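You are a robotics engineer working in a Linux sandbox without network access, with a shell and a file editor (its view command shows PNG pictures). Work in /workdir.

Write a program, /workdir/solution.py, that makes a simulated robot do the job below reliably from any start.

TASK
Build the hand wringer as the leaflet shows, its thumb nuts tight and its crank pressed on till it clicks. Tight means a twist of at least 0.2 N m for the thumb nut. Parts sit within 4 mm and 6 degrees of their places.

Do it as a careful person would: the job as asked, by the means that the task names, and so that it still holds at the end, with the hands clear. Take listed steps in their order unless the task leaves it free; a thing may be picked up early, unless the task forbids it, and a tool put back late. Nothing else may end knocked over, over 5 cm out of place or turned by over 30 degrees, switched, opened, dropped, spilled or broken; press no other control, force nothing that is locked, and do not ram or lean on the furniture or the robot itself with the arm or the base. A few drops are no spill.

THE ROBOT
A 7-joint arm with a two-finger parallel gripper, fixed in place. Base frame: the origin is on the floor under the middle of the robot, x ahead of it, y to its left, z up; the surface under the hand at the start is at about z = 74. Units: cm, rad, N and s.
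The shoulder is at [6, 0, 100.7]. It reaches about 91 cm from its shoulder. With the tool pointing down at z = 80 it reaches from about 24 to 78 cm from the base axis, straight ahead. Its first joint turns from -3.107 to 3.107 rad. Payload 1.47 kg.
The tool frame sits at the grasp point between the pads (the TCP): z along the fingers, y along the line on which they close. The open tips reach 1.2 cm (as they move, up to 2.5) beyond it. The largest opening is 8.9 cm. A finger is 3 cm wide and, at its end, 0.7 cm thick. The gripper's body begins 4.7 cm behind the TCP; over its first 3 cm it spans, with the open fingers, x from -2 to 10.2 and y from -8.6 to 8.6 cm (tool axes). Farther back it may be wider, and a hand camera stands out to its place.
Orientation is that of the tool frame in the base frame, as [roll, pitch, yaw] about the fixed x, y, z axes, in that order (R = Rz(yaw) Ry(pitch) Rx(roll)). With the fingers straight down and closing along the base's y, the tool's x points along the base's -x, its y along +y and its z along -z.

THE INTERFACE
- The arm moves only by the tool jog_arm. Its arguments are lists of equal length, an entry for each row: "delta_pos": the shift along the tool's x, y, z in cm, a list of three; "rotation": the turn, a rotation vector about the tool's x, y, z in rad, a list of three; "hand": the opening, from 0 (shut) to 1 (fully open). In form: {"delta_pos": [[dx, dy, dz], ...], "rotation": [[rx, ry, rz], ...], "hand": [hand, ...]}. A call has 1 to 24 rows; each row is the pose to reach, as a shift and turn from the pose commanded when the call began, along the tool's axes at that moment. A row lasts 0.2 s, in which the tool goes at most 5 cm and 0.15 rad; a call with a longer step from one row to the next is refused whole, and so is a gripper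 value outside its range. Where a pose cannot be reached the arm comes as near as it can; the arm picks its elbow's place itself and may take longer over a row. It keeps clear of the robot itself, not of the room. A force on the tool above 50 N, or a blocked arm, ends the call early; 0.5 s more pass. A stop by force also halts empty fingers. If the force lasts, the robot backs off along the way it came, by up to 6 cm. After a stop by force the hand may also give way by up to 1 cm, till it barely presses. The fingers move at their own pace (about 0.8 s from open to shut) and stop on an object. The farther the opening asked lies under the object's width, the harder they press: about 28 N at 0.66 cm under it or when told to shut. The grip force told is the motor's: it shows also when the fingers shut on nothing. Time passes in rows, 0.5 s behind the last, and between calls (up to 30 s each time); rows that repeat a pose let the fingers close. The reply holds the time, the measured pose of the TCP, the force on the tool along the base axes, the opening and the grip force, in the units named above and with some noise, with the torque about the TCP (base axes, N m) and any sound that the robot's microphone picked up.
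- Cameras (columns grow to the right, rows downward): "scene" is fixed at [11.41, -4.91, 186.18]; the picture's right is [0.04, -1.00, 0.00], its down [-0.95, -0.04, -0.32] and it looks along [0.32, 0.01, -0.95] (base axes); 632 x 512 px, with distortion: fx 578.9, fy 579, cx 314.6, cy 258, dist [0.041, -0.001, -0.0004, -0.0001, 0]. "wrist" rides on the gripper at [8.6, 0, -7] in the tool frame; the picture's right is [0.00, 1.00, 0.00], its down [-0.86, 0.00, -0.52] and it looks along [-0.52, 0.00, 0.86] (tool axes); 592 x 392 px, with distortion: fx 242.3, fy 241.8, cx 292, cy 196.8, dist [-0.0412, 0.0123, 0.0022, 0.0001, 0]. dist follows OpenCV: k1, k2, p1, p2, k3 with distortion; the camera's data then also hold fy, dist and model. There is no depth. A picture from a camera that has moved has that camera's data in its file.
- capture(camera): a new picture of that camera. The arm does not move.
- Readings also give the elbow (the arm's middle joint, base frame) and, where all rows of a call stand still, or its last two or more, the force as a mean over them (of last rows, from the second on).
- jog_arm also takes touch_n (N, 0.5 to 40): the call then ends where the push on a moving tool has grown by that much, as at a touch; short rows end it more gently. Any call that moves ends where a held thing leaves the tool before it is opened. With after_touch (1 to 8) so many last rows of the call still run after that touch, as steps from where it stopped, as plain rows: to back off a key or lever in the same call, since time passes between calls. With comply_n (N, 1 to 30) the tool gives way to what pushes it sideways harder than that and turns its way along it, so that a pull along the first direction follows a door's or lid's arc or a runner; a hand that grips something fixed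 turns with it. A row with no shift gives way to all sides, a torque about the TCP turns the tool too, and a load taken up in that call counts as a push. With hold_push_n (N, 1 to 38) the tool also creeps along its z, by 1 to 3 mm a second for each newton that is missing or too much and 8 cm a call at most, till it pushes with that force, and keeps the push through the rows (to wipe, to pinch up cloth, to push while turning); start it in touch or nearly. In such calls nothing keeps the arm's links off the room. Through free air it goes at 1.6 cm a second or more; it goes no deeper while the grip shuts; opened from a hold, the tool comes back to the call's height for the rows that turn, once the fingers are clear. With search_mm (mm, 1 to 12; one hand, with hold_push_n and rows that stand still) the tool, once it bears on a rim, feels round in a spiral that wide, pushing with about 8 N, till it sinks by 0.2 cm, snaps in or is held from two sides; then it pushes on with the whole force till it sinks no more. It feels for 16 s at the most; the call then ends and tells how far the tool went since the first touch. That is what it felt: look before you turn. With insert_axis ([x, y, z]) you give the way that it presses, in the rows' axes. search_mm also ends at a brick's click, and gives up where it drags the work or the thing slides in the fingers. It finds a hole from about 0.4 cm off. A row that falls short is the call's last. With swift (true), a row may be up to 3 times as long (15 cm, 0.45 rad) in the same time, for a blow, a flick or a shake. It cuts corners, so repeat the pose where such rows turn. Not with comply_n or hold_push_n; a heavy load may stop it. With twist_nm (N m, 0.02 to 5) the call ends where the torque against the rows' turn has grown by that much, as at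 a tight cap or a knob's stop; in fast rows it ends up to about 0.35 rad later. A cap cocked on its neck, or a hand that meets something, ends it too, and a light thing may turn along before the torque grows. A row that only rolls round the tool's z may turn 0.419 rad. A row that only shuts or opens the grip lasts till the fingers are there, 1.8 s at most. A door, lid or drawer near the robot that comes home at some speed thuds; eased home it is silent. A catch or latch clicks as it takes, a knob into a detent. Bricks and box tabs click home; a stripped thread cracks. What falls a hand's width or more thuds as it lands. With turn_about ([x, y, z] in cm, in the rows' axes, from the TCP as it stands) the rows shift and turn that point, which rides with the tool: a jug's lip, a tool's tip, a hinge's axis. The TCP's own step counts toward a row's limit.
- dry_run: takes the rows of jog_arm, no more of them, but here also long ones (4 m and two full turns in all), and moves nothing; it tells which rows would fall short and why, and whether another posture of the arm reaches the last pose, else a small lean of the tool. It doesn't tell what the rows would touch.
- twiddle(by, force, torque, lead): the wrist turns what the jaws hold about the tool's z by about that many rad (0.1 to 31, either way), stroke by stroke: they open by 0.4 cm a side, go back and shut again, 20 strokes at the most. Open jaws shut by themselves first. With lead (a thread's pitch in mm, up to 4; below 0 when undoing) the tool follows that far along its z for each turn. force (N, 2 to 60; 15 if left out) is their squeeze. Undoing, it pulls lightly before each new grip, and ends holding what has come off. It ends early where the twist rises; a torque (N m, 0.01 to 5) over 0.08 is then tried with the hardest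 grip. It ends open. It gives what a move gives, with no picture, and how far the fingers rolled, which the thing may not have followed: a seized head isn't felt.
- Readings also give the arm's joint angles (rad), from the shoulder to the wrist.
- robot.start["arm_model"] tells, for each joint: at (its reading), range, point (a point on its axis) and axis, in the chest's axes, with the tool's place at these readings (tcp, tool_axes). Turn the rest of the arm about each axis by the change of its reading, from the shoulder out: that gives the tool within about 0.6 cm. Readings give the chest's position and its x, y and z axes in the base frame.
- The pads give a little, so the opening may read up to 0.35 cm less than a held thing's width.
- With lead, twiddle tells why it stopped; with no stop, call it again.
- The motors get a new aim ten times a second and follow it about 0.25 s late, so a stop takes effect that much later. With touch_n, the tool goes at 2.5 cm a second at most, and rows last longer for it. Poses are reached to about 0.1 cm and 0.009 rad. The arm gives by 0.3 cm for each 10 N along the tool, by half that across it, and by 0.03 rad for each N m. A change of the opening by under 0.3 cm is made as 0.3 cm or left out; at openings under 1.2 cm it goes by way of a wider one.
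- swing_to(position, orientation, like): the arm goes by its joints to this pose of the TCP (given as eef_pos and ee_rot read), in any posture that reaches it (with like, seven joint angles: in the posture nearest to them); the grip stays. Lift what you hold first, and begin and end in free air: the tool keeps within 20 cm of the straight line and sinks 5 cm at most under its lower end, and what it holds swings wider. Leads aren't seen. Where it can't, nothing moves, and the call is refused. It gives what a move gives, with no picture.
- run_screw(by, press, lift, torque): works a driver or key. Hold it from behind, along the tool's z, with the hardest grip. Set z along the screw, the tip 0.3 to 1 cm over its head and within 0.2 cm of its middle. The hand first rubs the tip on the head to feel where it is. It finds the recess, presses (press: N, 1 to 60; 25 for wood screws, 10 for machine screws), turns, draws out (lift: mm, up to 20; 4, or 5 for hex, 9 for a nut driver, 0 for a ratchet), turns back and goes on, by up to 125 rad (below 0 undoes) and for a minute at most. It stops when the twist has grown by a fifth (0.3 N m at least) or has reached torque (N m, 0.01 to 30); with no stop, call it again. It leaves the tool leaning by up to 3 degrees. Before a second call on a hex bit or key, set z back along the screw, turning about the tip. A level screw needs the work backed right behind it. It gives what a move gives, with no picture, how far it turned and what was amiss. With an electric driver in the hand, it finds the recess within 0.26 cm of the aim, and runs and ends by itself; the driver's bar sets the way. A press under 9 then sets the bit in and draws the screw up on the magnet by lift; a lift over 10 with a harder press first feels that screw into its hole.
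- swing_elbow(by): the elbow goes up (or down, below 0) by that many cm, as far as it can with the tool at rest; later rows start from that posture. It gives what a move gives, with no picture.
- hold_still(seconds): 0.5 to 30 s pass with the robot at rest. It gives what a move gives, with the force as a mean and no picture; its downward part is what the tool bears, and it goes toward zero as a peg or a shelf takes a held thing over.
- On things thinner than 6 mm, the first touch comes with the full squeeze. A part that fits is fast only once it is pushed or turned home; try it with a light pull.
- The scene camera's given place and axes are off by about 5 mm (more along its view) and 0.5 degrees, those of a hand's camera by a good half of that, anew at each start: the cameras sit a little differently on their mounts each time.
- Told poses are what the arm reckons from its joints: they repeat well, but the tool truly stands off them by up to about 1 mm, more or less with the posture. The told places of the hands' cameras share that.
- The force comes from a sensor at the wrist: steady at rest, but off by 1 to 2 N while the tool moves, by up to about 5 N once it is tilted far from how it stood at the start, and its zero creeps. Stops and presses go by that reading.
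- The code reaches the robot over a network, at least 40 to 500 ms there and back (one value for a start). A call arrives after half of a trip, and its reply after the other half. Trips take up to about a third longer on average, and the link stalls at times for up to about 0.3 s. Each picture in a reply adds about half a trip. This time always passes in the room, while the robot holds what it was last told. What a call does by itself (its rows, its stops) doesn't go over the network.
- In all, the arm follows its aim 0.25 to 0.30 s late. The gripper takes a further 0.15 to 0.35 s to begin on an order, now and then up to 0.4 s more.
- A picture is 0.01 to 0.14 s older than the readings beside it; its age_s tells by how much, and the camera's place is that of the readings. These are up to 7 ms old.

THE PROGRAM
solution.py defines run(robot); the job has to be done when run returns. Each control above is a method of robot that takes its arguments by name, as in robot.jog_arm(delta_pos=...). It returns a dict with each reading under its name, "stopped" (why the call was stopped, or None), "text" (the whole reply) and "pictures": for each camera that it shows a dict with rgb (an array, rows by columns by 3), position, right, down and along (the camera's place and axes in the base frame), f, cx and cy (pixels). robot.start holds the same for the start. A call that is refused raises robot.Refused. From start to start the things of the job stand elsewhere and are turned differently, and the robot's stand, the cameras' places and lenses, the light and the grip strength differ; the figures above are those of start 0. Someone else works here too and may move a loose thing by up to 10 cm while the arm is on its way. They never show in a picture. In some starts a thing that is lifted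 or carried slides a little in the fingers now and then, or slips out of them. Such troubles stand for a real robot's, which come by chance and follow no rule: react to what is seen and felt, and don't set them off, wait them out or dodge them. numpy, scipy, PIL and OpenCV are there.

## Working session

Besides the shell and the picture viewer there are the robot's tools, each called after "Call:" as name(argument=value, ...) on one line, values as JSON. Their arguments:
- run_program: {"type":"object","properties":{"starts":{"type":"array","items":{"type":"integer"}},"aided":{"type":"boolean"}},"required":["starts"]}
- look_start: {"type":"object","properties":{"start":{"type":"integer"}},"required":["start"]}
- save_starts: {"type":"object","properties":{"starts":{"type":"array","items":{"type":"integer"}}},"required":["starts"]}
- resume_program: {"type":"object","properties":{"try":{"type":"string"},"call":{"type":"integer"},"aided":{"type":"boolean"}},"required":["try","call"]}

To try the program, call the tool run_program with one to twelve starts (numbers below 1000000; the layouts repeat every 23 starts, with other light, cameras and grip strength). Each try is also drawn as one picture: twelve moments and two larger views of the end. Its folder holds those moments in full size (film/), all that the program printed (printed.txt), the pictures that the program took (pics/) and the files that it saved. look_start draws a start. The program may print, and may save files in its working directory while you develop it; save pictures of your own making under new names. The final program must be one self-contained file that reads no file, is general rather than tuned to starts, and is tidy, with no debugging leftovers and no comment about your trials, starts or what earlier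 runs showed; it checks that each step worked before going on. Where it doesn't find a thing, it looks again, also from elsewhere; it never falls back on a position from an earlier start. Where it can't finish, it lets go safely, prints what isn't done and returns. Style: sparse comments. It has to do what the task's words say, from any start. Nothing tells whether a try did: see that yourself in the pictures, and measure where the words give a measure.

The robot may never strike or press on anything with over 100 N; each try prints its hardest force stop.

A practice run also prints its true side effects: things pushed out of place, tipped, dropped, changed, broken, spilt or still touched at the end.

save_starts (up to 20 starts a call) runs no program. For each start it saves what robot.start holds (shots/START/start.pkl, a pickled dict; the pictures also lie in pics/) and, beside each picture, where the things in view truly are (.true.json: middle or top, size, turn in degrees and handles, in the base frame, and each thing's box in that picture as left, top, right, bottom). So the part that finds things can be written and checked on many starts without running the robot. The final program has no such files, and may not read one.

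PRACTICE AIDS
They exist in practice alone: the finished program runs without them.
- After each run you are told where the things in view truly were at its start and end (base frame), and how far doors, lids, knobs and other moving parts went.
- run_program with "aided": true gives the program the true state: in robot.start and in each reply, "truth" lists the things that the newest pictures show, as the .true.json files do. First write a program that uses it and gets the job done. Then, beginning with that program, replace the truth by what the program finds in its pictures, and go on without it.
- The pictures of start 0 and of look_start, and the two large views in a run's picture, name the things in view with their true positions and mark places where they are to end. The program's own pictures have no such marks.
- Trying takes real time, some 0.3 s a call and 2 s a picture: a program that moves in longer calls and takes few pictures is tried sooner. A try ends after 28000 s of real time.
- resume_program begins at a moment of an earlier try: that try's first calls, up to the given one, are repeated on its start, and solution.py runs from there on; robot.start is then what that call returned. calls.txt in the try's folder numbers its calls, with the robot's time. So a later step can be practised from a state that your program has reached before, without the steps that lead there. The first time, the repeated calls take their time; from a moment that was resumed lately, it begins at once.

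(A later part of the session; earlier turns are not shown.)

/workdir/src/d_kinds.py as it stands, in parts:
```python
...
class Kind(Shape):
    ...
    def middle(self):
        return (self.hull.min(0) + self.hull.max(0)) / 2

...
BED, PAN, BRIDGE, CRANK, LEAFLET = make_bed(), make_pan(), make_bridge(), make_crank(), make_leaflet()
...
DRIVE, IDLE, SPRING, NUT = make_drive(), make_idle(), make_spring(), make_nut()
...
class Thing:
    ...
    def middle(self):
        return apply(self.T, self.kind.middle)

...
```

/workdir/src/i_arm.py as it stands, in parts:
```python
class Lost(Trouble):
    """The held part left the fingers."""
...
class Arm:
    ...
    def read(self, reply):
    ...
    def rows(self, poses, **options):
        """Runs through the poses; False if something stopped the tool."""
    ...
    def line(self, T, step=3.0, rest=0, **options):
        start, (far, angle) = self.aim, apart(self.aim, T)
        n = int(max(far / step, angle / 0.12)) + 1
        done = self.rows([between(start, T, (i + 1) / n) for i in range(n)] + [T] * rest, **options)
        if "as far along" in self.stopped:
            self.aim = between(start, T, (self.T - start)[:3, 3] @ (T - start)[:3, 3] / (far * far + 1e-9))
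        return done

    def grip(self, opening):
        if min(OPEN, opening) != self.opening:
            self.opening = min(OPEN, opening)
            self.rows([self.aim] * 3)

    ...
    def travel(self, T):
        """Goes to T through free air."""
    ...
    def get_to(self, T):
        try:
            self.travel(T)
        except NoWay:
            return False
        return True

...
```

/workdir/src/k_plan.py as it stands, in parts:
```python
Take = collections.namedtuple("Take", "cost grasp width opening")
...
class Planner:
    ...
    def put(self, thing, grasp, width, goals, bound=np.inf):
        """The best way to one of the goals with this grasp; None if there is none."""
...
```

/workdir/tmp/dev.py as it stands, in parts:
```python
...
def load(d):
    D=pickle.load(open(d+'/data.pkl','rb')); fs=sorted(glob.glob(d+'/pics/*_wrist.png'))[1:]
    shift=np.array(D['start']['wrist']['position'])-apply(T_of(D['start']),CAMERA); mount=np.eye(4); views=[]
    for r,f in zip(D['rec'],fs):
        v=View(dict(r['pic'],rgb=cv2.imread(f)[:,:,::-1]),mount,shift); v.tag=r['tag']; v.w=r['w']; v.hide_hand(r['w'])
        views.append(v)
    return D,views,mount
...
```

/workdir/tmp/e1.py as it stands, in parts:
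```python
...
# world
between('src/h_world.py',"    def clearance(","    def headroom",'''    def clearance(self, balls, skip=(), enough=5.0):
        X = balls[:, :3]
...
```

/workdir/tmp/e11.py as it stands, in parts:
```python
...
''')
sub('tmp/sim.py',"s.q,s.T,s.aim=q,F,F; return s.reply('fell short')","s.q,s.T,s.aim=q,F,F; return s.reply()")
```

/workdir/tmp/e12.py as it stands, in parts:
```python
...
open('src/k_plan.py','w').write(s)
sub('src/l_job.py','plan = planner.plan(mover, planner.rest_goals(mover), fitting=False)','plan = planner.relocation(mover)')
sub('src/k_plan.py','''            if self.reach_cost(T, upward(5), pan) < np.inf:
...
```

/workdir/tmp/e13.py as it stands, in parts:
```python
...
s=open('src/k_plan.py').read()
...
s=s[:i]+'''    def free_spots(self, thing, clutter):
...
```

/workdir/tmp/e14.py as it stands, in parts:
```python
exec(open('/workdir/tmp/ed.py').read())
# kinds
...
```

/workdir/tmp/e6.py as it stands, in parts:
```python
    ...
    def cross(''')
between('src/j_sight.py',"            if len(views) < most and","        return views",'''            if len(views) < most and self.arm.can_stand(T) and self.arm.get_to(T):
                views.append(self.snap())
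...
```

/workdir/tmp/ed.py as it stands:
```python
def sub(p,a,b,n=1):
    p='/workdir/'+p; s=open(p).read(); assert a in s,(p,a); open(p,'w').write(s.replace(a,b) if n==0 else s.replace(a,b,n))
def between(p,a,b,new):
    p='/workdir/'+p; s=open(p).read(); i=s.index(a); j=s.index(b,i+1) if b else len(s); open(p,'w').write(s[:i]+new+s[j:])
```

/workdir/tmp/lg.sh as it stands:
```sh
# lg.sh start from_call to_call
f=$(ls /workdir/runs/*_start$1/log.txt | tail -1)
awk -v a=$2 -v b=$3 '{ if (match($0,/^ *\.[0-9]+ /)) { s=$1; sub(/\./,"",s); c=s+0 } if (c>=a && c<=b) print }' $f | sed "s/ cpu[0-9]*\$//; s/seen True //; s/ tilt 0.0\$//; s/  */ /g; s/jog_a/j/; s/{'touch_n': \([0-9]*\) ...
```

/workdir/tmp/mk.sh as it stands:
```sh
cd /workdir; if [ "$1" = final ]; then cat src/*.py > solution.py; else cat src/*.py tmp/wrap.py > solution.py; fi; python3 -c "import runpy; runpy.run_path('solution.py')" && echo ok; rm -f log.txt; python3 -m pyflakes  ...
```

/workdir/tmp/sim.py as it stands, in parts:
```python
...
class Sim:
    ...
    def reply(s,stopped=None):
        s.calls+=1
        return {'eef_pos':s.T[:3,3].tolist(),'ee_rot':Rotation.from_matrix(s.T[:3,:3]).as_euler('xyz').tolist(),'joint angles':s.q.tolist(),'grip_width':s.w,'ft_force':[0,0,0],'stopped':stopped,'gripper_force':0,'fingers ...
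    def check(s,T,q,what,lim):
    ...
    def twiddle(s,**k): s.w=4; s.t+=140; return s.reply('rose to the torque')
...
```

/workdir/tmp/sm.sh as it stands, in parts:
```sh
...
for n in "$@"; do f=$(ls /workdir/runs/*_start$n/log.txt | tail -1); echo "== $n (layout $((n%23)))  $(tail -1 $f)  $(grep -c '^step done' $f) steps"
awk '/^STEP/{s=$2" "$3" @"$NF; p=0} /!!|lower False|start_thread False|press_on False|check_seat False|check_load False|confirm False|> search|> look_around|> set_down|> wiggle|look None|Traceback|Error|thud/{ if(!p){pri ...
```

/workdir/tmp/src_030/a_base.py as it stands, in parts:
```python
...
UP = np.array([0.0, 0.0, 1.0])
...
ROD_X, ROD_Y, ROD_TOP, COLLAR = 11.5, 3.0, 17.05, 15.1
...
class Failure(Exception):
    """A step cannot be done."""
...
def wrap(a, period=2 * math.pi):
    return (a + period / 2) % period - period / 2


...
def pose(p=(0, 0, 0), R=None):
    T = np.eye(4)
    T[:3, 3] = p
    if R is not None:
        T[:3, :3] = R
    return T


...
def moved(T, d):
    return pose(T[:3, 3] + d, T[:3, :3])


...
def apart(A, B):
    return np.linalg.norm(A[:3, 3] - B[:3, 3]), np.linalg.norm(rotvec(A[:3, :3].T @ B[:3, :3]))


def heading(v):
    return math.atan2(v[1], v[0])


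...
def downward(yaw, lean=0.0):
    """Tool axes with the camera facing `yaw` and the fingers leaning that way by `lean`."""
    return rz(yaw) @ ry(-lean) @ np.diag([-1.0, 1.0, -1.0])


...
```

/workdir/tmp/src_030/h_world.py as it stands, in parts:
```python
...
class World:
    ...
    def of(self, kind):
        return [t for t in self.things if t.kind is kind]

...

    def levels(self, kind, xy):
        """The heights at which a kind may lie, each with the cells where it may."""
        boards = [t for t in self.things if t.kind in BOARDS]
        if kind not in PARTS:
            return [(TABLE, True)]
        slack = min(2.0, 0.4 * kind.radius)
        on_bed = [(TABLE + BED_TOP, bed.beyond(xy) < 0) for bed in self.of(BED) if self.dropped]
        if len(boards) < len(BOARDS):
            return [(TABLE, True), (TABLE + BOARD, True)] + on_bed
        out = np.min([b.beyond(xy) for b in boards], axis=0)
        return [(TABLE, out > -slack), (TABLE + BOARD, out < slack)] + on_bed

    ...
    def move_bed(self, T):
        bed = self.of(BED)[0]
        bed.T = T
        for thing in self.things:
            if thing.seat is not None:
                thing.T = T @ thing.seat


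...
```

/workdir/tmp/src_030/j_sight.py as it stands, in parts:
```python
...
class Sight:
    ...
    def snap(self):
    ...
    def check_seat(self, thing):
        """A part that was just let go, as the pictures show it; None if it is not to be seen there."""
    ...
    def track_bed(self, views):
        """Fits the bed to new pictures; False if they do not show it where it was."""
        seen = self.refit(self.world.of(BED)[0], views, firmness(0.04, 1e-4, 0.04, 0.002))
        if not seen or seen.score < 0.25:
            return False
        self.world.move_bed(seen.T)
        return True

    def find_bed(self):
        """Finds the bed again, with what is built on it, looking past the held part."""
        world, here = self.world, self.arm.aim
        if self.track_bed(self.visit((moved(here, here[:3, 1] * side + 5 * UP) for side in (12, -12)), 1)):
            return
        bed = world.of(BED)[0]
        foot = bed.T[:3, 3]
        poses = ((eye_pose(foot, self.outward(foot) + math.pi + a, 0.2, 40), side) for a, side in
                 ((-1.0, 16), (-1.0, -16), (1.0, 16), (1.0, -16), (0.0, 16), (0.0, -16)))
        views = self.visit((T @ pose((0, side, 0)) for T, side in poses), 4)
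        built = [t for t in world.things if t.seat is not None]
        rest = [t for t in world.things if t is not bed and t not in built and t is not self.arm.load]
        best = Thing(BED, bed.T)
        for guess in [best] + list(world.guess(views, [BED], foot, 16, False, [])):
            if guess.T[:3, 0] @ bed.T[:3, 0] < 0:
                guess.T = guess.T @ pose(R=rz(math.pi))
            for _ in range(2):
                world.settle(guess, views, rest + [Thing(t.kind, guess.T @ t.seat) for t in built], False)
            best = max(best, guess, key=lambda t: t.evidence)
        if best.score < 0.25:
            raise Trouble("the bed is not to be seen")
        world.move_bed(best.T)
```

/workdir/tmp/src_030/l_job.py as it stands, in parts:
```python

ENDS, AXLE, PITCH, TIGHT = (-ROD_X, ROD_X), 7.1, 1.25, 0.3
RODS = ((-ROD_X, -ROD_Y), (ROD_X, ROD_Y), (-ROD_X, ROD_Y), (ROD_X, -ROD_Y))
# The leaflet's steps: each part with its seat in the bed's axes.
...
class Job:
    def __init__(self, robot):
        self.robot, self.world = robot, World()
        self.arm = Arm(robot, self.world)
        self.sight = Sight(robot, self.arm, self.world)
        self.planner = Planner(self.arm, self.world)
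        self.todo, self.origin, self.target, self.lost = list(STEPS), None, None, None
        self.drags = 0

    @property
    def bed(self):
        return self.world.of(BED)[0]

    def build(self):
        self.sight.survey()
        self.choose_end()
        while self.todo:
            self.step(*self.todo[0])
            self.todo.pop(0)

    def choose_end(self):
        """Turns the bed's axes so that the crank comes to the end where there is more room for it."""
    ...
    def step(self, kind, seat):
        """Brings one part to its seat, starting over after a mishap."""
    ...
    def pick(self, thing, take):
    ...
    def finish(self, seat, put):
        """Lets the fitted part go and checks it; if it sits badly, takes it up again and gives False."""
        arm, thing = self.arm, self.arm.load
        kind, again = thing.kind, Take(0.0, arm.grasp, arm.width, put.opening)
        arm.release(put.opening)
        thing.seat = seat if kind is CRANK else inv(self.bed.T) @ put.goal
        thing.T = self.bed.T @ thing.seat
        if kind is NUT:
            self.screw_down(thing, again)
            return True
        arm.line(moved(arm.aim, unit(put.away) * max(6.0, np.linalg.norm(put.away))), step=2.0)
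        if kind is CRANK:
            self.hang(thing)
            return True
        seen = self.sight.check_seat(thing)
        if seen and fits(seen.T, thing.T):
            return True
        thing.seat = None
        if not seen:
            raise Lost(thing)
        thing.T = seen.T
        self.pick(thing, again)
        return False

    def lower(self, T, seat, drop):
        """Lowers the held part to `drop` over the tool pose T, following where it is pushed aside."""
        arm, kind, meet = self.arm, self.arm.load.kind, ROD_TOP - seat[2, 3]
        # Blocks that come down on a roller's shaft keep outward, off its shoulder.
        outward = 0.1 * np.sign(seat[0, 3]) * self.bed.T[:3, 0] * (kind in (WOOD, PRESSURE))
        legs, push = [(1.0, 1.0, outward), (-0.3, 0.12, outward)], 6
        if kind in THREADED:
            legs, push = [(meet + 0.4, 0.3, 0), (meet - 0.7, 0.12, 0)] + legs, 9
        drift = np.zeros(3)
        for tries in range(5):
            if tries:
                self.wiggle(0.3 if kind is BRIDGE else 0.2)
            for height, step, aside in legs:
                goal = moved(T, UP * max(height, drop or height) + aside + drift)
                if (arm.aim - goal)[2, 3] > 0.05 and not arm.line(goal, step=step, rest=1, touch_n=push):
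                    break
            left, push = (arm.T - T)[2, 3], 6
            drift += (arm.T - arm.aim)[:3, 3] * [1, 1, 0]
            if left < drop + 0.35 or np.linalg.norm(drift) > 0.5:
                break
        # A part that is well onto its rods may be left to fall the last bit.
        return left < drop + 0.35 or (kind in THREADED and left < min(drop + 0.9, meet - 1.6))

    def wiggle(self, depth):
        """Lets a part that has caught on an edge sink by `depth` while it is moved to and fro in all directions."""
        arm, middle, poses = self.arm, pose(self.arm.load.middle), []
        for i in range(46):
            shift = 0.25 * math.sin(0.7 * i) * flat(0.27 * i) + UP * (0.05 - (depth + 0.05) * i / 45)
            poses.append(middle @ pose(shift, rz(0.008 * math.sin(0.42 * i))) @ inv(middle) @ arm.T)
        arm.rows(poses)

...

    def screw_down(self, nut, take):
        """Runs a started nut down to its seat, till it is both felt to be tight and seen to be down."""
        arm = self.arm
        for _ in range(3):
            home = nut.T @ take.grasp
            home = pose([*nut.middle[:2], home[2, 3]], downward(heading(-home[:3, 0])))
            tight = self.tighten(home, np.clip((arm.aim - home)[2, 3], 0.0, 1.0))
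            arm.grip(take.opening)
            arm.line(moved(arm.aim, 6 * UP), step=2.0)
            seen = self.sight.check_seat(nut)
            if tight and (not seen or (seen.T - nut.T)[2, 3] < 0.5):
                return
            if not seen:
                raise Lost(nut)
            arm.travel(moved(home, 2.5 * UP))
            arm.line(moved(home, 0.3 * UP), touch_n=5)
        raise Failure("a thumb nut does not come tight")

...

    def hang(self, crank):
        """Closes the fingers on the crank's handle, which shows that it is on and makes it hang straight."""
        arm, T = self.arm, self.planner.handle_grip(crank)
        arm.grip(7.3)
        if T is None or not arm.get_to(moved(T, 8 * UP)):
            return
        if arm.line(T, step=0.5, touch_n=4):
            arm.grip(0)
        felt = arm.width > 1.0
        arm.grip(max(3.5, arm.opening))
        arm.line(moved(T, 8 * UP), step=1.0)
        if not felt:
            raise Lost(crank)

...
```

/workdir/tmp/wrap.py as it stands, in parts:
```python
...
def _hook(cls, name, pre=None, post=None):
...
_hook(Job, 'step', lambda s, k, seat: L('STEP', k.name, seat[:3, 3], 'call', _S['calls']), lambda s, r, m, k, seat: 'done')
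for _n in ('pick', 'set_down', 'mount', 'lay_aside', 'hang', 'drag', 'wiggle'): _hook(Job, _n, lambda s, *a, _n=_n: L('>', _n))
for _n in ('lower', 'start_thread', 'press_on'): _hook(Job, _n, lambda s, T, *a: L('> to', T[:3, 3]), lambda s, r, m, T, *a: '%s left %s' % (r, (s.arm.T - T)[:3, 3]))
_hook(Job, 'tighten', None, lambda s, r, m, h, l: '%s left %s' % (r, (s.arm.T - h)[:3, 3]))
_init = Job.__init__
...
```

```bash
cd /workdir && bash tmp/lg.sh 275 395 470 170 | head -120
```

```text
 .395 j 4 [-0.01 -0. -5. ] t793 [59.46 18.13 83.35] F [-0.8 0.1 -0.5] [-0.03 -0.14 -0.01] w 1.51 
 > mount
 .396 j 7 [ -0.03 -0.01 -15. ] t795 [59.41 18.14 98.28] F [-0.9 0.3 -0.7] [-0.06 -0.17 0.0] w 1.51 
 .397 swing t799 [45.13 34.36 98.3] F [-0.9 0.5 -0.7] [-0.09 -0.17 -0.01] w 1.51 
 .398 j 1 [-0.01 -0. 1.49] t800 [45.2 34.28 96.79] F [-1.4 -0.2 -0.5] [0.02 -0.24 -0.01] w 1.51 
 .399 j 1 [-0.01 -0. 1.49] T12 t801 [45.19 34.29 95.26] F [-0.7 0.2 -0.5] [-0.06 -0.13 0.0] w 1.51 
 snap #107
 check_load True s0.70 d[-0.03 0.01 0.05] a[0.03 0.87 0. ] terr [ 0.02 -0.05 -0.03] tilt 1.0
 track_bed True s0.73 d[0.05 0.04 0.01] a[ 0. -0. -0.01]
 > to [45.19 34.41 90.32]
 .401 j 3 [0.12 0.04 0.53] T9 t803 [45.23 34.47 94.8] F [-1.2 0.2 -0.4] [-0.05 -0.19 0.0] w 1.51 
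 .402 j 11 [ 0.01 -0. 1.1 ] T9 t806 [45.22 34.43 93.7] F [-0.9 0.2 -0.7] [-0.06 -0.15 -0.01] w 1.51 
 .403 j 4 [ 0.02 -0.01 2.35] T9 t808 [45.25 34.41 91.34] F [-0.8 0.0 -0.7] [-0.05 -0.14 -0.01] w 1.51 
 .404 j 12 [ 0.01 -0. 1.3 ] T9 t812 [45.25 34.41 90.4] F [-2.9 -2.2 4.8] [0.03 -0.13 0.0] w 1.51 
 lower True left [ 0.06 -0. 0.08]
 .405 j 3 [0. 0. 0.] t814 [45.23 34.4 90.41] F [-0.75 -0.13 -0.34] [0.02 -0.12 0.0] w 2.92 
 .406 j 3 [-0.05 0. -6. ] t815 [45.2 34.4 96.07] F [-0.6 0.5 -0.7] [-0.11 -0.11 -0.01] w 2.92 
 snap #108
 track_bed True s0.70 d[ 0.01 -0. 0.01] a[-0. 0. 0.03]
 check_seat True s0.61 d[0.05 0. 0.07] a[-1.36 -1.84 0. ] terr [ 0.01 0. -0.04]
step done
STEP bridge [ 0. 0. 15.4] call 407
 .408 j 3 [0. 0. 0.] t818 [45.21 34.41 96.04] F [-0.59 0.3 -0.45] [-0.08 -0.14 -0.01] w 8.88 
 look at bridge [ 3.44 70.63 76.29] yaw 44.4 tilt 0.3 s0.71 terr [0.04 0.03 0.09]
 .409 swing t820 [30.21 59.75 96.05] F [-0.4 -0.1 0.1] [0.01 -0.08 -0.01] w 8.88 
 .410 swing t822 [2.67 71.38 93.05] F [-0.9 0.0 -0.5] [-0.01 -0.14 -0.01] w 8.88 
 snap #109
 .412 swing t825 [4.14 71.41 92.99] F [-0.5 0.4 0.2] [-0.07 -0.09 -0.02] w 8.88 
 snap #110
 look bridge [ 3.47 70.63 76.35] yaw 44.4 tilt 0.3 s0.69 terr [0.07 0.03 0.15]
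 plan 0.4+0.1 w1.4/2.8/2.8 l-0/-0 p[0. 0. 1.5] drop 0.0
 > pick
 .414 j 3 [0. 0. 0.] t828 [4.13 71.41 92.99] F [-0.52 0.4 0.38] [-0.06 -0.09 -0.02] w 2.81 
 .415 j 4 [-1.81 0.02 8.76] t830 [3.49 70.64 84.02] F [-0.4 0.6 -0.4] [-0.11 -0.09 -0.01] w 2.81 
 snap #111
 confirm True s0.70 d[ 0.01 -0.01 0. ] a[ 0.17 0.12 -0. ] terr [0.07 0.02 0.16]
 .417 j 5 [-0.02 0.02 4.4 ] T5 t833 [3.54 70.61 79.7] F [-1.0 -0.2 -0.2] [0.0 -0.17 0.0] w 2.81 
 .418 j 4 [-0. 0. 0.6] T5 t835 [3.53 70.63 79.11] F [-0.1 0.2 -0.4] [-0.04 -0.04 -0.01] w 2.81 
 .419 j 3 [0. 0. 0.] t837 [3.53 70.64 79.14] F [-0.39 0.03 -0.31] [-0.08 -0.13 -0.01] w 1.4 
 snap #112
 memorise d[-0.03 0. 0.02] a[ 0.13 -0.29 -0.06] terr [ 0.07 -0.02 0.11]
 .421 j 4 [ 0.03 -0.02 -5. ] t839 [3.53 70.68 84.05] F [-0.9 -0.7 -3.0] [0.08 -0.15 -0.01] w 1.4 
 > mount
 .422 j 7 [ -1.93 2.16 -15.02] t841 [3.64 67.63 99.03] F [-0.3 0.4 -4.1] [-0.08 -0.07 -0.01] w 1.4 
 .423 swing t844 [33.89 37.65 99.12] F [-0.9 0.3 -3.0] [-0.08 -0.15 -0.01] w 1.4 
 .424 j 1 [-0.01 -0. 1.45] t845 [33.94 37.72 97.61] F [-0.5 -0.1 -3.0] [0.0 -0.1 -0.01] w 1.4 
 .425 j 1 [-0.01 -0. 1.45] T12 t846 [33.87 37.74 96.18] F [-0.5 0.1 -2.9] [-0.04 -0.09 -0.01] w 1.4 
 snap #113
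 check_load True s0.77 d[0.04 0. 0.69] a[0. 0.27 0.07] terr [ 0.02 -0.05 0.08]
 track_bed True s0.85 d[-0. 0.02 0.03] a[ 0. -0. -0.06]
 .427 j 1 [-0.02 -0.02 -0.72] T12 t848 [33.85 37.72 96.87] F [-0.6 0.2 -3.0] [-0.05 -0.11 -0.01] w 1.4 
 snap #114
 check_load True s0.78 d[-0. -0. 0.] a[0.08 0. 0.02] terr [-0. 0.03 0.06]
 track_bed True s0.88 d[-0. 0.02 0.02] a[ 0. -0. -0.01]
 > to [33.82 37.73 94.26]
 .429 j 3 [ 0. -0.03 0.57] T9 t850 [33.88 37.73 96.35] F [-0.8 0.6 -3.2] [-0.1 -0.14 -0.01] w 1.4 
 .430 j 11 [-0. -0. 1.1] T9 t853 [33.87 37.75 95.25] F [-0.9 0.2 -3.0] [-0.06 -0.16 -0.01] w 1.4 
 .431 j 12 [-0. -0. 1.25] T9 t856 [33.91 37.74 94.51] F [-0.7 0.3 -2.5] [-0.05 -0.17 -0.01] w 1.4 row 12: TOUCH; the commanded pose now lies on the rows line as far along
 lower True left [0.09 0.01 0.25]
 .432 j 3 [0. 0. 0.] t858 [33.92 37.74 94.52] F [-0.67 0.23 -0.78] [-0.07 -0.13 -0.02] w 2.76 
 .433 j 3 [ 0.01 0.02 -6. ] t860 [33.98 37.75 100.54] F [-1.1 0.2 -0.5] [-0.05 -0.17 -0.01] w 2.76 
 snap #115
 track_bed True s0.83 d[ 0.03 -0. 0.05] a[-0. 0. 0.01]
 check_seat True s0.62 d[0.04 0.05 0.23] a[ 0.44 0.98 -0.07] terr [-0. -0.09 -0.09] tilt 1.0
step done
STEP thumb nut [-11.5 -3. 16.2] call 434
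 .435 j 3 [0. 0. 0.] t862 [33.98 37.75 100.5] F [-0.68 0.32 -0.64] [-0.07 -0.12 -0.01] w 8.88 
 look at thumb nut [63.83 1.67 75.29] yaw -0.8 tilt 18.0 s0.73 terr [ 11.73 -25.53 -0.41]
 .436 swing t865 [63.34 1.19 87.27] F [-0.6 0.1 -0.2] [-0.01 -0.11 -0.01] w 8.88 
 snap #116
 .438 swing t869 [63.29 2.11 87.26] F [-0.6 0.4 -0.5] [-0.09 -0.11 -0.01] w 8.88 
 snap #117
 look thumb nut [63.88 1.59 75.05] yaw 0.1 tilt 11.1 s0.63 terr [ -1.92 -12.61 -0.65]
 plan 1.3+0.1 w2.6/4.0/4.0 l11/-0 p[0. 0. 1.] drop 0.0
 > pick
 .440 j 3 [0. 0. 0.] t874 [63.3 2.13 87.28] F [-0.64 0.37 -0.56] [-0.06 -0.11 -0.01] w 4.0 
 .441 j 3 [0.91 0.14 4.62] t875 [64.25 1.24 82.76] F [-0.2 0.6 0.4] [-0.1 -0.08 0.0] w 4.0 
 snap #118
 confirm True s0.61 d[-0.02 -0.01 -0.01] a[ 0.21 0.16 -0. ] terr [ -1.94 -12.62 -0.65]
 .443 j 5 [0.85 0.09 4.33] T5 t878 [64.21 1.2 78.29] F [0.1 1.2 0.3] [-0.19 -0.02 0.02] w 4.0 
 .444 j 4 [0.12 0.01 0.59] T5 t880 [64.26 1.19 77.76] F [-0.2 1.1 0.1] [-0.16 -0.06 0.01] w 4.0 
 .445 j 3 [0. 0. 0.] t882 [64.27 1.19 77.77] F [-0.12 0.94 0.16] [-0.1 -0.09 -0.01] w 2.64 
 snap #119
 memorise d[ 0.01 -0. -0.04] a[-0.03 -1.91 -0. ] terr [ -1.91 -12.58 -0.63]
 .447 j 4 [-0.98 -0.08 -4.9 ] t884 [64.23 1.2 82.8] F [0.3 0.5 -0.4] [-0.09 0.0 0.0] w 2.64 
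 > mount
 .448 j 7 [ -2.95 -0.24 -14.71] t887 [64.16 1.2 97.65] F [-0.3 1.1 -0.8] [-0.17 -0.07 0.01] w 2.64 
 .449 swing t889 [47.15 26.76 99.96] F [-0.3 0.6 -1.0] [-0.11 -0.08 -0.01] w 2.64 
 .450 swing t891 [22.3 34.4 97.68] F [-0.8 0.4 -0.8] [-0.08 -0.13 -0.02] w 2.64 
 .451 j 1 [-0.08 -0. 2.07] T12 t893 [22.28 34.51 95.67] F [-0.6 0.6 -0.7] [-0.11 -0.11 -0.02] w 2.64 
 snap #120
 check_load True s0.69 d[ 0.04 -0. -0.02] a[0.01 2.02 0. ] terr [-29.74 7.43 17.26]
 track_bed False seen False s0.00 d[-0.01 -0.02 0. ] a[0. 0. 0.03]
 > find_bed ()
 .453 j 1 [ 0.03 2. -0.83] T12 t896 [23.66 33.15 96.5] F [-0.6 0.7 -0.7] [-0.11 -0.1 -0.02] w 2.64 
 .454 j 5 [ 0.16 10. -4.16] t897 [30.88 26.14 100.65] F [-0.5 0.7 -0.7] [-0.13 -0.1 -0.02] w 2.64 
 snap #121
 track_bed True s0.60 d[-0.01 -0.04 0.03] a[-0. 0. -0.09]
 find_bed []
 .456 j 4 [-0.11 -8. 3.32] t899 [25.12 31.79 97.34] F [-0.6 0.4 -0.7] [-0.08 -0.11 -0.01] w 2.64 
 .457 j 2 [-0.02 -4. 1.66] T12 t902 [22.25 34.58 95.67] F [-0.7 0.9 -0.5] [-0.15 -0.11 -0.01] w 2.64 
 snap #122
 check_load True s0.71 d[-0.01 -0. 0.01] a[-0.02 0.07 -0. ] terr [-29.85 7.39 17.2 ]
 track_bed False seen False s0.00 d[-0.01 -0.02 0.01] a[0. 0. 0.07]
 > to [22.3 34.55 93.83]
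 .459 j 3 [0.02 0.01 0.59] T5 t904 [22.34 34.54 95.06] F [-0.55 0.69 -1.06] [-0.13 -0.14 -0.01] w 2.64 
 .460 j 17 [-0. -0. 1.] T3 t907 [22.31 34.53 94.58] F [-1.7 -0.2 -0.9] [-0.08 -0.12 -0.02] w 2.64 row 10: TOUCH; the commanded pose now lies on the rows line as far along
 .461 j 15 [ 0.02 -0.02 0.03] t910 [22.32 34.48 94.55] F [-1.1 -2.4 0.6] [-0.12 -0.16 0.01] w 2.64 
 .462 j 5 [-0. -0. 0.2] T3 t912 [22.33 34.49 94.55] F [-1.0 -3.1 1.1] [-0.03 -0.14 0.01] w 2.64 row 5: TOUCH; the commanded pose now lies on the rows line as far along as
 start_thread True left [ 0.03 -0.06 0.72]
 .463 j 3 [0. 0. 0.] t914 [22.31 34.61 94.55] F [-0.67 -0.07 0.13] [-0.11 -0.13 -0.02] w 4.04 
 .464 j 13 [ 0.02 -0. 0. ] t918 [22.3 34.57 94.52] F [-0.6 0.4 -0.2] [-0.08 -0.11 -0.02] w 4.04 
 .465 twidd {by: 31 torque: 0.3 lead: 1.25} t977 [22.33 34.54 94.34] F [-0.42 0.72 -0.13] [-0.12 -0.09 -0.03] w 4.04 the twist at the wrist rose to the torque asked for (
 tighten True left [ 0.02 -0.03 0.51]
 .466 j 3 [0. 0. 0.] t978 [22.33 34.54 94.34] F [-0.41 0.76 -0.11] [-0.11 -0.08 -0.03] w 4.04 
 .467 j 4 [-0.02 0.01 -6. ] t980 [22.33 34.49 100.28] F [-0.5 0.4 -0.3] [-0.09 -0.11 -0.02] w 4.04 
 snap #123
 track_bed True s0.70 d[-0.01 0. -0.01] a[-0. 0. 0.06]
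 check_seat True s0.42 d[ 0. -0.04 0.19] a[-1.17 -0.01 -0.02] terr [-29.8 7.36 15.38]
step done
```

```bash
cd /workdir && grep -n "STEP crank" runs/030_start*/log.txt; bash tmp/lg.sh 289 $(grep "STEP crank" runs/030_start289/log.txt | awk '{print $NF}') 9999 170 | head -90
```

```text
runs/030_start270/log.txt:937:STEP crank [15.1  0.   7.1] call 587
runs/030_start271/log.txt:905:STEP crank [15.1  0.   7.1] call 570
runs/030_start272/log.txt:896:STEP crank [15.1  0.   7.1] call 567
runs/030_start273/log.txt:1010:STEP crank [15.1  0.   7.1] call 648
runs/030_start274/log.txt:930:STEP crank [15.1  0.   7.1] call 586
runs/030_start275/log.txt:912:STEP crank [15.1  0.   7.1] call 570
runs/030_start276/log.txt:865:STEP crank [15.1  0.   7.1] call 543
runs/030_start283/log.txt:1079:STEP crank [15.1  0.   7.1] call 707
runs/030_start287/log.txt:1152:STEP crank [15.1  0.   7.1] call 760
runs/030_start289/log.txt:895:STEP crank [15.1  0.   7.1] call 565
runs/030_start291/log.txt:883:STEP crank [15.1  0.   7.1] call 551
runs/030_start292/log.txt:931:STEP crank [15.1  0.   7.1] call 588
 .566 j 3 [0. 0. 0.] t1719 [44.58 50.79 99.29] F [-0.02 1.8 -0.55] [-0.27 -0.02 0.0] w 8.83 
 look at crank [72.37 29.62 76.08] yaw -44.9 tilt 90.1 s0.47 
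 .567 swing t1722 [72.09 28.96 88.04] F [-0.2 1.7 -0.6] [-0.27 -0.03 -0.01] w 8.83 
 snap #136
 .569 swing t1725 [71.68 29.82 88.03] F [-0.2 1.8 -0.4] [-0.3 -0.04 -0.02] w 8.83 
 snap #137
 look crank [72.38 29.63 76.09] yaw -44.9 tilt 90.1 s0.47 
 plan 3.2+0.8 w6.7/8.1/8.1 l-0/-36 p[ 1.8 -0.7 -2.3] drop 0.0
 > pick
 .571 j 3 [0. 0. 0.] t1729 [71.69 29.84 88.05] F [-0.12 2.08 -0.54] [-0.32 -0.04 -0.02] w 8.15 
 .572 j 5 [-1.05 -0.69 5.61] t1731 [71.34 30.63 82.35] F [0.0 1.8 -0.8] [-0.28 0.01 0.0] w 8.15 
 snap #138
 confirm True s0.44 d[-0. -0.01 -0.02] a[ 0.43 -0.77 -0.06] 
 .574 j 5 [-0.01 0.03 4.42] T5 t1734 [71.32 30.64 77.91] F [-0.1 1.7 -0.8] [-0.27 -0.01 0.0] w 8.15 
 .575 j 4 [-0. 0.01 0.6 ] T5 t1736 [71.3 30.65 77.32] F [0.0 1.7 -0.6] [-0.27 0.0 0.0] w 8.15 
 .576 j 3 [0. 0. 0.] t1738 [71.31 30.65 77.35] F [-0.04 1.69 -0.51] [-0.27 0.03 0.0] w 6.8 
 snap #139
 memorise d[ 0.04 0.01 -0.02] a[-0.18 -0.02 -0.09] 
 .578 j 4 [ 0.03 -0.08 -5. ] t1740 [71.35 30.63 82.29] F [-0.3 1.8 -1.2] [-0.29 -0.03 0.0] w 6.8 
 > mount
 .579 j 6 [ -0.95 2.59 -13.66] t1742 [68.6 29.34 95.94] F [-0.4 1.3 -1.1] [-0.2 -0.06 0.0] w 6.8 
 .581 swing t1745 [57.5 46.02 94.97] F [0.0 1.8 -1.1] [-0.3 0.0 -0.07] w 6.8 
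 .582 swing t1747 [41.45 60.04 95.99] F [-0.6 2.4 -0.8] [-0.31 -0.07 -0.19] w 6.8 
 .583 j 5 [-0.01 -6.21 8.73] t1748 [41.53 59.98 85.25] F [-0.5 2.5 -0.7] [-0.33 -0.07 -0.19] w 6.8 
 .584 j 2 [-0. -2.49 3.49] T12 t1751 [41.45 59.96 80.84] F [-0.2 2.3 -1.0] [-0.31 -0.05 -0.19] w 6.8 
 snap #140
 check_load True s0.61 d[-0.02 0.01 0.02] a[-0.12 -0.77 -0.08] 
 track_bed False seen False s0.00 d[-0.01 0.02 -0.04] a[-0. 0. 0.02]
 > find_bed ()
 .586 j 2 [ 0. 2.49 -3.49] T12 t1754 [41.49 59.96 85.21] F [-0.5 2.5 -0.8] [-0.33 -0.07 -0.2] w 6.8 
 .587 j 5 [ 0.01 6.21 -8.73] t1756 [41.48 59.97 95.92] F [-0.1 2.3 -1.1] [-0.31 -0.06 -0.19] w 6.8 
 .588 swing t1757 [50.78 56.97 95.95] F [-0.4 1.9 -1.2] [-0.25 -0.1 -0.15] w 6.8 
 .589 j 2 [-0. -1.76 2.48] t1758 [50.82 56.99 92.9] F [-0.6 3.0 -0.8] [-0.39 -0.09 -0.25] w 6.8 
 snap #141
 track_bed False seen False s0.00 d[ 0.05 0.02 -0.02] a[-0. -0. -0.03]
 .591 j 2 [ 0. 1.74 -2.44] t1760 [50.82 57.03 95.85] F [0.2 2.9 -1.3] [-0.39 -0.03 -0.26] w 6.8 
 .592 swing t1763 [34.89 24.93 104.36] F [-0.1 2.2 -1.2] [-0.34 -0.02 -0.11] w 6.8 
 snap #142
 .594 swing t1766 [37.95 56.87 104.34] F [-0.1 2.3 -1.0] [-0.35 -0.02 -0.11] w 6.8 
 snap #143
 .596 swing t1770 [53.92 44.34 104.4] F [-0.5 1.6 -0.9] [-0.24 -0.08 0.0] w 6.8 
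 snap #144
 .598 swing t1773 [23.61 33.89 104.35] F [-0.4 1.9 -1.5] [-0.25 -0.04 0.02] w 6.8 
 snap #145
 find_bed []
 .600 swing t1777 [41.63 60.0 96.04] F [0.0 2.3 -1.4] [-0.32 -0.06 -0.19] w 6.76 
 .601 j 5 [-0.13 -6.19 8.74] t1779 [41.62 59.94 85.4] F [-0.5 3.1 -0.8] [-0.4 -0.07 -0.25] w 6.76 
 .602 j 2 [-0.05 -2.48 3.5 ] T12 t1782 [41.67 60.0 80.99] F [-0.3 2.4 -1.0] [-0.33 -0.06 -0.19] w 6.76 
 snap #146
 check_load True s0.59 d[ 0.05 0. -0. ] a[-0.05 -1.15 0.24] 
 track_bed False seen False s0.00 d[-0. -0.01 0.01] a[0. 0. 0.01]
 > to [40.9 57.52 81. ]
 .604 j 3 [-0.78 0.01 0.03] t1784 [41.44 59.26 81.04] F [-0.54 2.43 -1.34] [-0.35 -0.11 -0.21] w 6.76 
 .605 j 4 [-0.2 -0. -0.01] t1785 [41.38 59.03 81.02] F [-0.51 2.39 -1.31] [-0.32 -0.08 -0.19] w 6.76 
 .606 j 4 [-0.2 -0. -0.01] t1787 [41.3 58.8 81.07] F [-0.48 2.34 -0.99] [-0.33 -0.06 -0.19] w 6.76 
 .607 j 4 [-0.2 -0. -0.01] t1788 [41.22 58.71 81.02] F [0.26 3.07 -1.74] [-0.35 -0.07 -0.2] w 6.76 
 .608 j 4 [-0.2 -0. -0.01] t1790 [41.15 58.54 80.95] F [-0.11 4.17 -2.46] [-0.29 -0.03 -0.16] w 6.76 
 .609 j 4 [-0.2 -0. -0.01] t1791 [41.16 58.46 81.0] F [0.51 7.03 -3.62] [-0.27 -0.04 -0.09] w 6.76 
 .610 j 4 [-0.2 -0. -0.01] t1793 [41.11 58.44 81.02] F [3.34 11.55 -5.36] [-0.24 0.0 0.03] w 6.76 
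 .611 j 4 [-0.2 -0. -0.01] t1795 [41.02 58.41 81.06] F [3.76 13.2 -5.46] [-0.2 -0.03 0.1] w 6.76 
 .612 j 4 [-0.2 -0. -0.01] t1796 [40.92 58.3 81.06] F [4.59 16.35 -6.43] [-0.18 0.0 0.17] w 6.76 
 .613 j 4 [-0.2 -0. -0.01] t1798 [40.88 58.25 81.05] F [5.82 18.67 -7.36] [-0.17 0.0 0.28] w 6.76 
 .614 j 4 [-0.2 -0. -0.01] t1799 [40.86 58.21 81.04] F [7.63 22.04 -8.64] [-0.13 0.02 0.42] w 6.76 
 .615 j 4 [-0.2 -0. -0.01] t1801 [40.78 58.1 81.04] F [9.28 24.87 -10.0] [-0.09 0.09 0.51] w 6.8 
 .616 j 4 [-0.2 -0. -0.01] t1802 [40.72 58.04 81.01] F [10.33 27.28 -10.68] [-0.03 0.1 0.66] w 6.8 
 .617 j 4 [-0.2 -0. -0.01] t1804 [40.43 56.92 80.89] F [4.99 18.36 -7.74] [-0.23 0.0 -0.36] w 6.8 snap 
 .618 j 1 [ 0.12 -0.28 -0.06] t1805 [40.44 56.92 80.91] F [-0.4 4.3 -3.1] [-0.25 -0.01 -0.38] w 6.8 
 press_on True left [-0.46 -0.6 -0.09]
 .619 j 3 [0. 0. 0.] t1807 [40.41 56.94 80.92] F [-0.53 2.58 -0.94] [-0.32 -0.05 -0.2] w 8.15 
 .620 j 3 [ 0.18 -0.07 -6. ] t1808 [37.11 57.87 85.81] F [-0.3 2.5 -0.2] [-0.33 -0.05 -0.21] w 8.15 
 > hang
 .621 j 3 [0. 0. 0.] t1811 [37.13 57.91 85.82] F [-0.26 2.39 -0.34] [-0.35 -0.09 -0.22] w 7.28 
 .622 j 1 [1.29 1.69 0.92] T12 t1813 [39.32 58.61 86.07] F [-0.3 2.1 -0.4] [-0.31 -0.08 -0.15] w 7.28 
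 .623 j 2 [2.6 3.53 1.51] t1814 [43.67 60.03 86.58] F [0.1 2.2 -0.5] [-0.35 -0.03 -0.12] w 7.28 
 .624 j 17 [-0.01 -2.75 7.51] T4 t1818 [43.69 60.04 78.53] F [-0.3 1.8 -0.4] [-0.28 -0.07 -0.08] w 7.28 
 .625 j 3 [0. 0. 0.] t1822 [43.65 60.05 78.57] F [-0.48 2.46 -0.62] [-0.22 -0.12 -0.11] w 2.17 
 .626 j 3 [0. 0. 0.] t1824 [43.65 60.05 78.55] F [-0.18 2.09 -0.85] [-0.31 -0.02 -0.1] w 3.55 
 .627 j 9 [ 0.01 2.75 -7.51] t1827 [43.65 60.05 86.53] F [0.1 2.0 -0.6] [-0.32 -0.02 -0.1] w 3.55 
step done
.628 j 3 [0. 0. 0.] t1828 [43.68 60.05 86.56] F [-0.32 2.08 -0.64] [-0.35 -0.07 -0.1] w 3.55 
.629 j 6 [ -2.88 4.96 -15.79] t1830 [42.09 57.45 103.15] F [-0.4 2.2 -0.3] [-0.33 -0.07 -0.1] w 3.55 
END real 3657 cpu 158
```

```bash
cd /workdir && export OMP_NUM_THREADS=1 OPENBLAS_NUM_THREADS=1 && cat > tmp/e15.py <<'E'
exec(open('/workdir/tmp/ed.py').read())
sub('src/j_sight.py','''        world.move_bed(best.T)
''','''        # These far views are less exact than the close ones before, and count only if the bed has clearly moved.
        if any(np.greater(apart(best.T, bed.T), (0.45, 0.025))):
            world.move_bed(moved(best.T, UP * (bed.T - best.T)[2, 3]))
''')
J='src/l_job.py'
sub(J,'''        self.drags = 0
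''','''        self.drags, self.holds = 0, {}
''')
sub(J,'''        while self.todo:
            self.step(*self.todo[0])
''','''        while self.todo:
            if self.todo[0][0] is CRANK:
                self.check_nuts()
            self.step(*self.todo[0])
''')
sub(J,'''        kind, again = thing.kind, Take(0.0, arm.grasp, arm.width, put.opening)
''','''        kind, self.holds[thing] = thing.kind, Take(0.0, arm.grasp, arm.width, put.opening)
''')
sub(J,'self.screw_down(thing, again)','self.screw_down(thing)')
sub(J,'self.pick(thing, again)','self.pick(thing, self.holds[thing])')
sub(J,'''                self.wiggle(0.3 if kind is BRIDGE else 0.2)
''','''                self.wiggle(arm.load.middle, 0.3 if kind is BRIDGE else 0.2)
''')
sub(J,'''            if left < drop + 0.35 or np.linalg.norm(drift) > 0.5:
''','''            if left < drop + (0.15 if kind is BRIDGE and tries < 3 else 0.35) or np.linalg.norm(drift) > 0.5:
''')
sub(J,'''    def wiggle(self, depth):''','''    def wiggle(self, centre, depth):''')
sub(J,'self.arm, pose(self.arm.load.middle), []','self.arm, pose(centre), []')
between(J,'    def screw_down(self','    def hang(self','''    def screw_down(self, nut):
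        """Runs a started nut down to its seat, till it is both felt to be tight and seen to be down."""
        arm, turned = self.arm, 0.0
        for tries in range(4):
            if tries:
                self.reach_nut(nut)
            tight, rolled = self.tighten(nut)
            turned += rolled
            early = tight and turned < 0.7 * RUN_DOWN and tries < 2
            if early:
                arm.twiddle(-3, torque=3 * TIGHT, lead=-PITCH)
                turned -= abs(arm.reply["fingers rolled"])
            self.leave_nut(nut)
            seen = self.sight.check_seat(nut)
            if tight and not early and (not seen or (seen.T - nut.T)[2, 3] < 0.5):
                return
            if not seen and not tight:
                raise Lost(nut)
            if tight:
                with contextlib.suppress(Trouble):
                    self.settle_bridge()
        raise Failure("a thumb nut does not come tight")

    def over(self, nut):
        """The upright tool pose for turning a nut that is down."""
        T = nut.T @ self.holds[nut].grasp
        return pose([*nut.middle[:2], T[2, 3]], downward(heading(-T[:3, 0])))

    def reach_nut(self, nut):
        self.arm.grip(self.holds[nut].opening)
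        self.arm.travel(moved(self.over(nut), 4 * UP))
        self.sight.track_bed([self.sight.snap()])
        self.arm.line(moved(self.over(nut), 0.2 * UP), step=0.5, touch_n=5)

    def leave_nut(self, nut):
        self.arm.grip(self.holds[nut].opening)
        self.arm.line(moved(self.arm.aim, 6 * UP), step=2.0)

    def tighten(self, nut):
        """Turns the nut between the fingers down; gives whether the twist rose to TIGHT, and the angle turned."""
        arm, home, turned = self.arm, self.over(nut), 0.0
        first = np.clip((arm.aim - home)[2, 3], 0.0, 1.0)
        arm.line(moved(home, first * UP))
        for _ in range(4):
            arm.twiddle(31, torque=TIGHT, lead=PITCH)
            turned += arm.reply["fingers rolled"]
            if "rose to the torque" in arm.stopped or "on nothing" in arm.stopped:
                break
            left = max(0.0, first - turned * 0.1 * PITCH / (2 * math.pi))
            arm.line(moved(arm.aim, UP * (left - (arm.aim - home)[2, 3])), rest=1, touch_n=5)
        return "rose to the torque" in arm.stopped, turned

    def settle_bridge(self):
        """Takes the bridge by its rib and works it down, in case it has caught on a rod's shoulder."""
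        arm, bridge = self.arm, next(t for t in self.world.of(BRIDGE) if t.seat is not None)
        hold = self.holds[bridge]
        T = moved(bridge.T @ hold.grasp, 0.3 * UP)
        arm.grip(hold.opening)
        arm.travel(moved(T, 6 * UP))
        if arm.line(T, step=0.5, touch_n=5):
            arm.grip(0)
            for _ in range(2):
                self.wiggle(bridge.middle, 0.3)
            arm.grip(hold.opening)
        arm.line(moved(T, 6 * UP), step=2.0)

    def check_nuts(self):
        """Tries all the nuts once more, since each may have been eased by the next."""
        for nut in [t for t in self.holds if t.kind is NUT and t in self.world.things and t.seat is not None]:
            with contextlib.suppress(Trouble):
                self.reach_nut(nut)
                tight, _ = self.tighten(nut)
                self.leave_nut(nut)
                if not tight:
                    print("Not done: a thumb nut did not come tight when it was tried again")

    def press_on(self, T, *_):
        """Pushes the held crank onto the stub, feeling for it if need be; True at the click."""
        arm, out = self.arm, self.bed.T[:3, 0]
        arm.line(moved(T, 1.6 * out), rest=2)
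        arm.rows([arm.aim] * 3, hold_push_n=18, search_mm=5, insert_axis=(-out @ arm.aim[:3, :3]).tolist())
        clicked = "snap" in arm.heard or "click" in arm.heard
        arm.line(moved(arm.T, 0.03 * out))
        return clicked

''')
sub(J,'''ENDS, AXLE, PITCH, TIGHT = (-ROD_X, ROD_X), 7.1, 1.25, 0.3
''','''ENDS, AXLE = (-ROD_X, ROD_X), 7.1
# The nuts' pitch in mm, their twist in N m, and the angle from a rod's tip down to the bridge.
PITCH, TIGHT, RUN_DOWN = 1.25, 0.3, 37.0
''')
sub('tmp/wrap.py',"""_hook(Job, 'tighten', None, lambda s, r, m, h, l: '%s left %s' % (r, (s.arm.T - h)[:3, 3]))""","""_hook(Job, 'tighten', None, lambda s, r, m, n: '%s left %s' % (r, (s.arm.T - s.over(n))[:3, 3]))""")
sub('tmp/wrap.py',"'drag', 'wiggle')","'drag', 'wiggle', 'settle_bridge', 'check_nuts')")
sub('tmp/sm.sh',"|> wiggle|","|> wiggle|> settle_b|tighten .False|")
sub('tmp/sim.py',"'fingers rolled':18","'fingers rolled':38")
E
python3 tmp/e15.py && bash tmp/mk.sh; grep -h "twidd" runs/030_start2{89,70}/log.txt | cut -c1-400 | head -8; grep -h "twidd" runs/030_start275/log.txt | sed 's/.*w [0-9.]* //' | cut -c1-400 | head -8
```

```text
ok
   .431 twidd   {'by': 31, 'torque': 0.3, 'lead': 1.25} t937 [37.75, 28.87, 93.54] F [-0.44, 1.41, -0.2] [-0.29, -0.08, 0.01] w 4.08   ('fingers rolled', 18.5) ('strokes', 7)
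   .433 twidd   {'by': 31, 'torque': 0.3, 'lead': 1.25} t1000 [37.76, 28.91, 93.2] F [-0.34, 1.69, -0.44] [-0.25, -0.06, 0.0] w 4.05   ('fingers rolled', 15.708) ('strokes', 6)
   .435 twidd   {'by': 31, 'torque': 0.3, 'lead': 1.25} t1026 [37.72, 28.9, 93.26] F [-0.17, 1.61, -0.4] [-0.31, -0.03, 0.0] w 3.95  the twist at the wrist rose to the torque asked for ('fingers rolled', 2.304) ('strokes', 3)
   .463 twidd   {'by': 31, 'torque': 0.3, 'lead': 1.25} t1141 [38.86, 52.59, 93.68] F [-0.46, 1.92, -0.43] [-0.27, -0.07, 0.0] w 4.05   ('fingers rolled', 18.326) ('strokes', 7)
   .465 twidd   {'by': 31, 'torque': 0.3, 'lead': 1.25} t1206 [38.86, 52.65, 93.37] F [-0.7, 1.93, -0.77] [-0.28, -0.14, -0.01] w 4.05   ('fingers rolled', 15.708) ('strokes', 6)
   .467 twidd   {'by': 31, 'torque': 0.3, 'lead': 1.25} t1232 [38.82, 52.6, 93.32] F [-0.4, 1.71, -1.04] [-0.27, -0.05, 0.0] w 3.95  the twist at the wrist rose to the torque asked for ('fingers rolled', 2.217) ('strokes', 3)
   .501 twidd   {'by': 31, 'torque': 0.3, 'lead': 1.25} t1356 [32.01, 30.65, 93.69] F [0.16, 1.63, -0.52] [-0.28, 0.03, 0.0] w 3.95   ('fingers rolled', 18.151) ('strokes', 7)
   .503 twidd   {'by': 31, 'torque': 0.3, 'lead': 1.25} t1420 [32.05, 30.75, 93.27] F [-0.16, 1.64, -0.87] [-0.28, 0.0, 0.0] w 3.91   ('fingers rolled', 15.708) ('strokes', 6)
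 the twist at the wrist rose to the torque asked for ('fingers rolled', 12.27) ('strokes', 7)
  ('fingers rolled', 18.5) ('strokes', 7)
  ('fingers rolled', 15.708) ('strokes', 6)
 the twist at the wrist rose to the torque asked for ('fingers rolled', 0.82) ('strokes', 2)
 the twist at the wrist rose to the torque asked for ('fingers rolled', 13.858) ('strokes', 7)
  ('fingers rolled', 17.977) ('strokes', 7)
  ('fingers rolled', 15.708) ('strokes', 6)
 the twist at the wrist rose to the torque asked for ('fingers rolled', 1.484) ('strokes', 3)
```

```bash
cd /workdir && export OMP_NUM_THREADS=1 OPENBLAS_NUM_THREADS=1 && cat > tmp/e16.py <<'E'
exec(open('/workdir/tmp/ed.py').read())
J='src/l_job.py'
between(J,'    def screw_down(self','    def tighten(self','''    def screw_down(self, nut):
        """Runs a started nut down to its seat, till it is both felt to be tight and seen to be down."""
        arm, turned = self.arm, 0.0
        for tries in range(4):
            if tries and not self.reach_nut(nut):
                continue
            tight, rolled = self.tighten(nut)
            turned += rolled
            early = tight and turned < 0.7 * RUN_DOWN and tries < 2
            if early:
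                arm.twiddle(-3, torque=3 * TIGHT, lead=-PITCH)
                turned -= abs(arm.reply["fingers rolled"])
            self.let_be(nut)
            seen = self.sight.check_seat(nut)
            if early:
                self.settle_bridge()
            elif tight and (not seen or (seen.T - nut.T)[2, 3] < 0.5):
                return
            elif not seen:
                raise Lost(nut)
        raise Failure("a thumb nut does not come tight")

    def over(self, nut):
        """The upright tool pose for turning a nut that is down."""
        T = nut.T @ self.holds[nut].grasp
        return pose([*nut.middle[:2], T[2, 3]], downward(heading(-T[:3, 0])))

    def reach_nut(self, nut):
        """Brings the open fingers round a nut that is on its rod; False if they do not get there."""
        self.arm.grip(self.holds[nut].opening)
        if not self.arm.get_to(moved(self.over(nut), 5 * UP)):
            return False
        self.sight.track_bed([self.sight.snap()])
        self.arm.line(moved(self.over(nut), 0.2 * UP), step=0.5, touch_n=5)
        return (self.arm.T - self.over(nut))[2, 3] < 1.0

    def let_be(self, thing):
        """Opens the fingers from a fitted part and lifts them clear."""
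        self.arm.grip(self.holds[thing].opening)
        self.arm.line(moved(self.arm.aim, 6 * UP), step=2.0)

''')
between(J,'    def settle_bridge(self','    def press_on(self','''    def settle_bridge(self):
        """Takes the bridge by its rib and works it down, in case it has caught on a rod's shoulder."""
        arm, bridge = self.arm, self.world.fitted(BRIDGE)[0]
        T = moved(bridge.T @ self.holds[bridge].grasp, 0.3 * UP)
        arm.grip(self.holds[bridge].opening)
        if arm.get_to(moved(T, 6 * UP)) and arm.line(T, step=0.5, touch_n=5):
            arm.grip(0)
            for _ in range(2):
                self.wiggle(bridge.middle, 0.3)
        self.let_be(bridge)

    def check_nuts(self):
        """Tries all the nuts once more, since each may have been eased by the next."""
        for nut in sorted(self.world.fitted(NUT), key=lambda nut: nut.seat[0, 3]):
            if not (self.reach_nut(nut) and self.tighten(nut)[0]):
                print("A thumb nut was not found tight when it was tried again.")
            self.let_be(nut)

''')
sub('src/h_world.py','''    def levels(self''','''    def fitted(self, kind):
        return [t for t in self.of(kind) if t.seat is not None]

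    def levels(self''')
E
python3 tmp/e16.py && bash tmp/mk.sh; (python3 tmp/sim.py 0 292 275 287 > tmp/o1.txt 2>&1 &  python3 tmp/sim.py 1 270 271 276 > tmp/o2.txt 2>&1; wait); cat tmp/o1.txt tmp/o2.txt
```

```text
ok
== 292 layout 16 seed 0 ok missing 0 calls 370 t1751 cpu66
== 275 layout 22 seed 0 ok missing 0 calls 377 t1747 cpu53
== 287 layout 11 seed 0 ok missing 0 calls 388 t1774 cpu65
== 270 layout 17 seed 1 ok missing 0 calls 422 t1851 cpu94
    plan spring flips 1 [79. 15. 75.] 2.4+3.0 15s 
    plan spring flips 1 [43. 28. 75.] 2.2+3.4 4s 
    plan thumb nut flips 2 [48. 31. 75.] None 0s 
    plan thumb nut flips 2 [48. 31. 75.] 2.6+7.9 17s 
    set down thumb nut flips 1 drop 0.8 7.9 
    plan thumb nut flips 1 [48. 18. 76.] None 0s 
    set down thumb nut flips 0 drop 0.8 3.6 
== 271 layout 18 seed 1 FAIL it cannot be turned the right way pedestal block missing 0 calls 226 t387 cpu41
    plan pedestal block flips 1 [ 42. -15.  78.] None 4s 
    plan pedestal block flips 1 [ 42. -15.  78.] None 1s 
    plan pedestal block flips 1 [ 42. -15.  78.] 0.6+9.0 1s 
    set down pedestal block flips 1 drop 0 9.0 x9
    plan pedestal block flips 1 [60. 14. 78.] None 3s 
    plan pedestal block flips 1 [60. 14. 78.] None 1s x17
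    plan pedestal block flips 1 [60. 14. 78.] 0.2+9.0 1s 
    plan pedestal block flips 1 [60. 14. 78.] 0.3+9.0 1s x4
    plan pedestal block flips 1 [60. 14. 78.] 0.6+9.0 1s 
    plan pedestal block flips 1 [60. 14. 78.] 0.7+9.0 1s 
    plan pedestal block flips 1 [60. 14. 78.] 0.3+9.1 1s 
    set down pedestal block flips 1 drop 0 9.1 
    plan pedestal block flips 1 [60. 14. 78.] 0.4+9.0 1s 
== 276 layout 0 seed 1 ok missing 0 calls 376 t1737 cpu60
```

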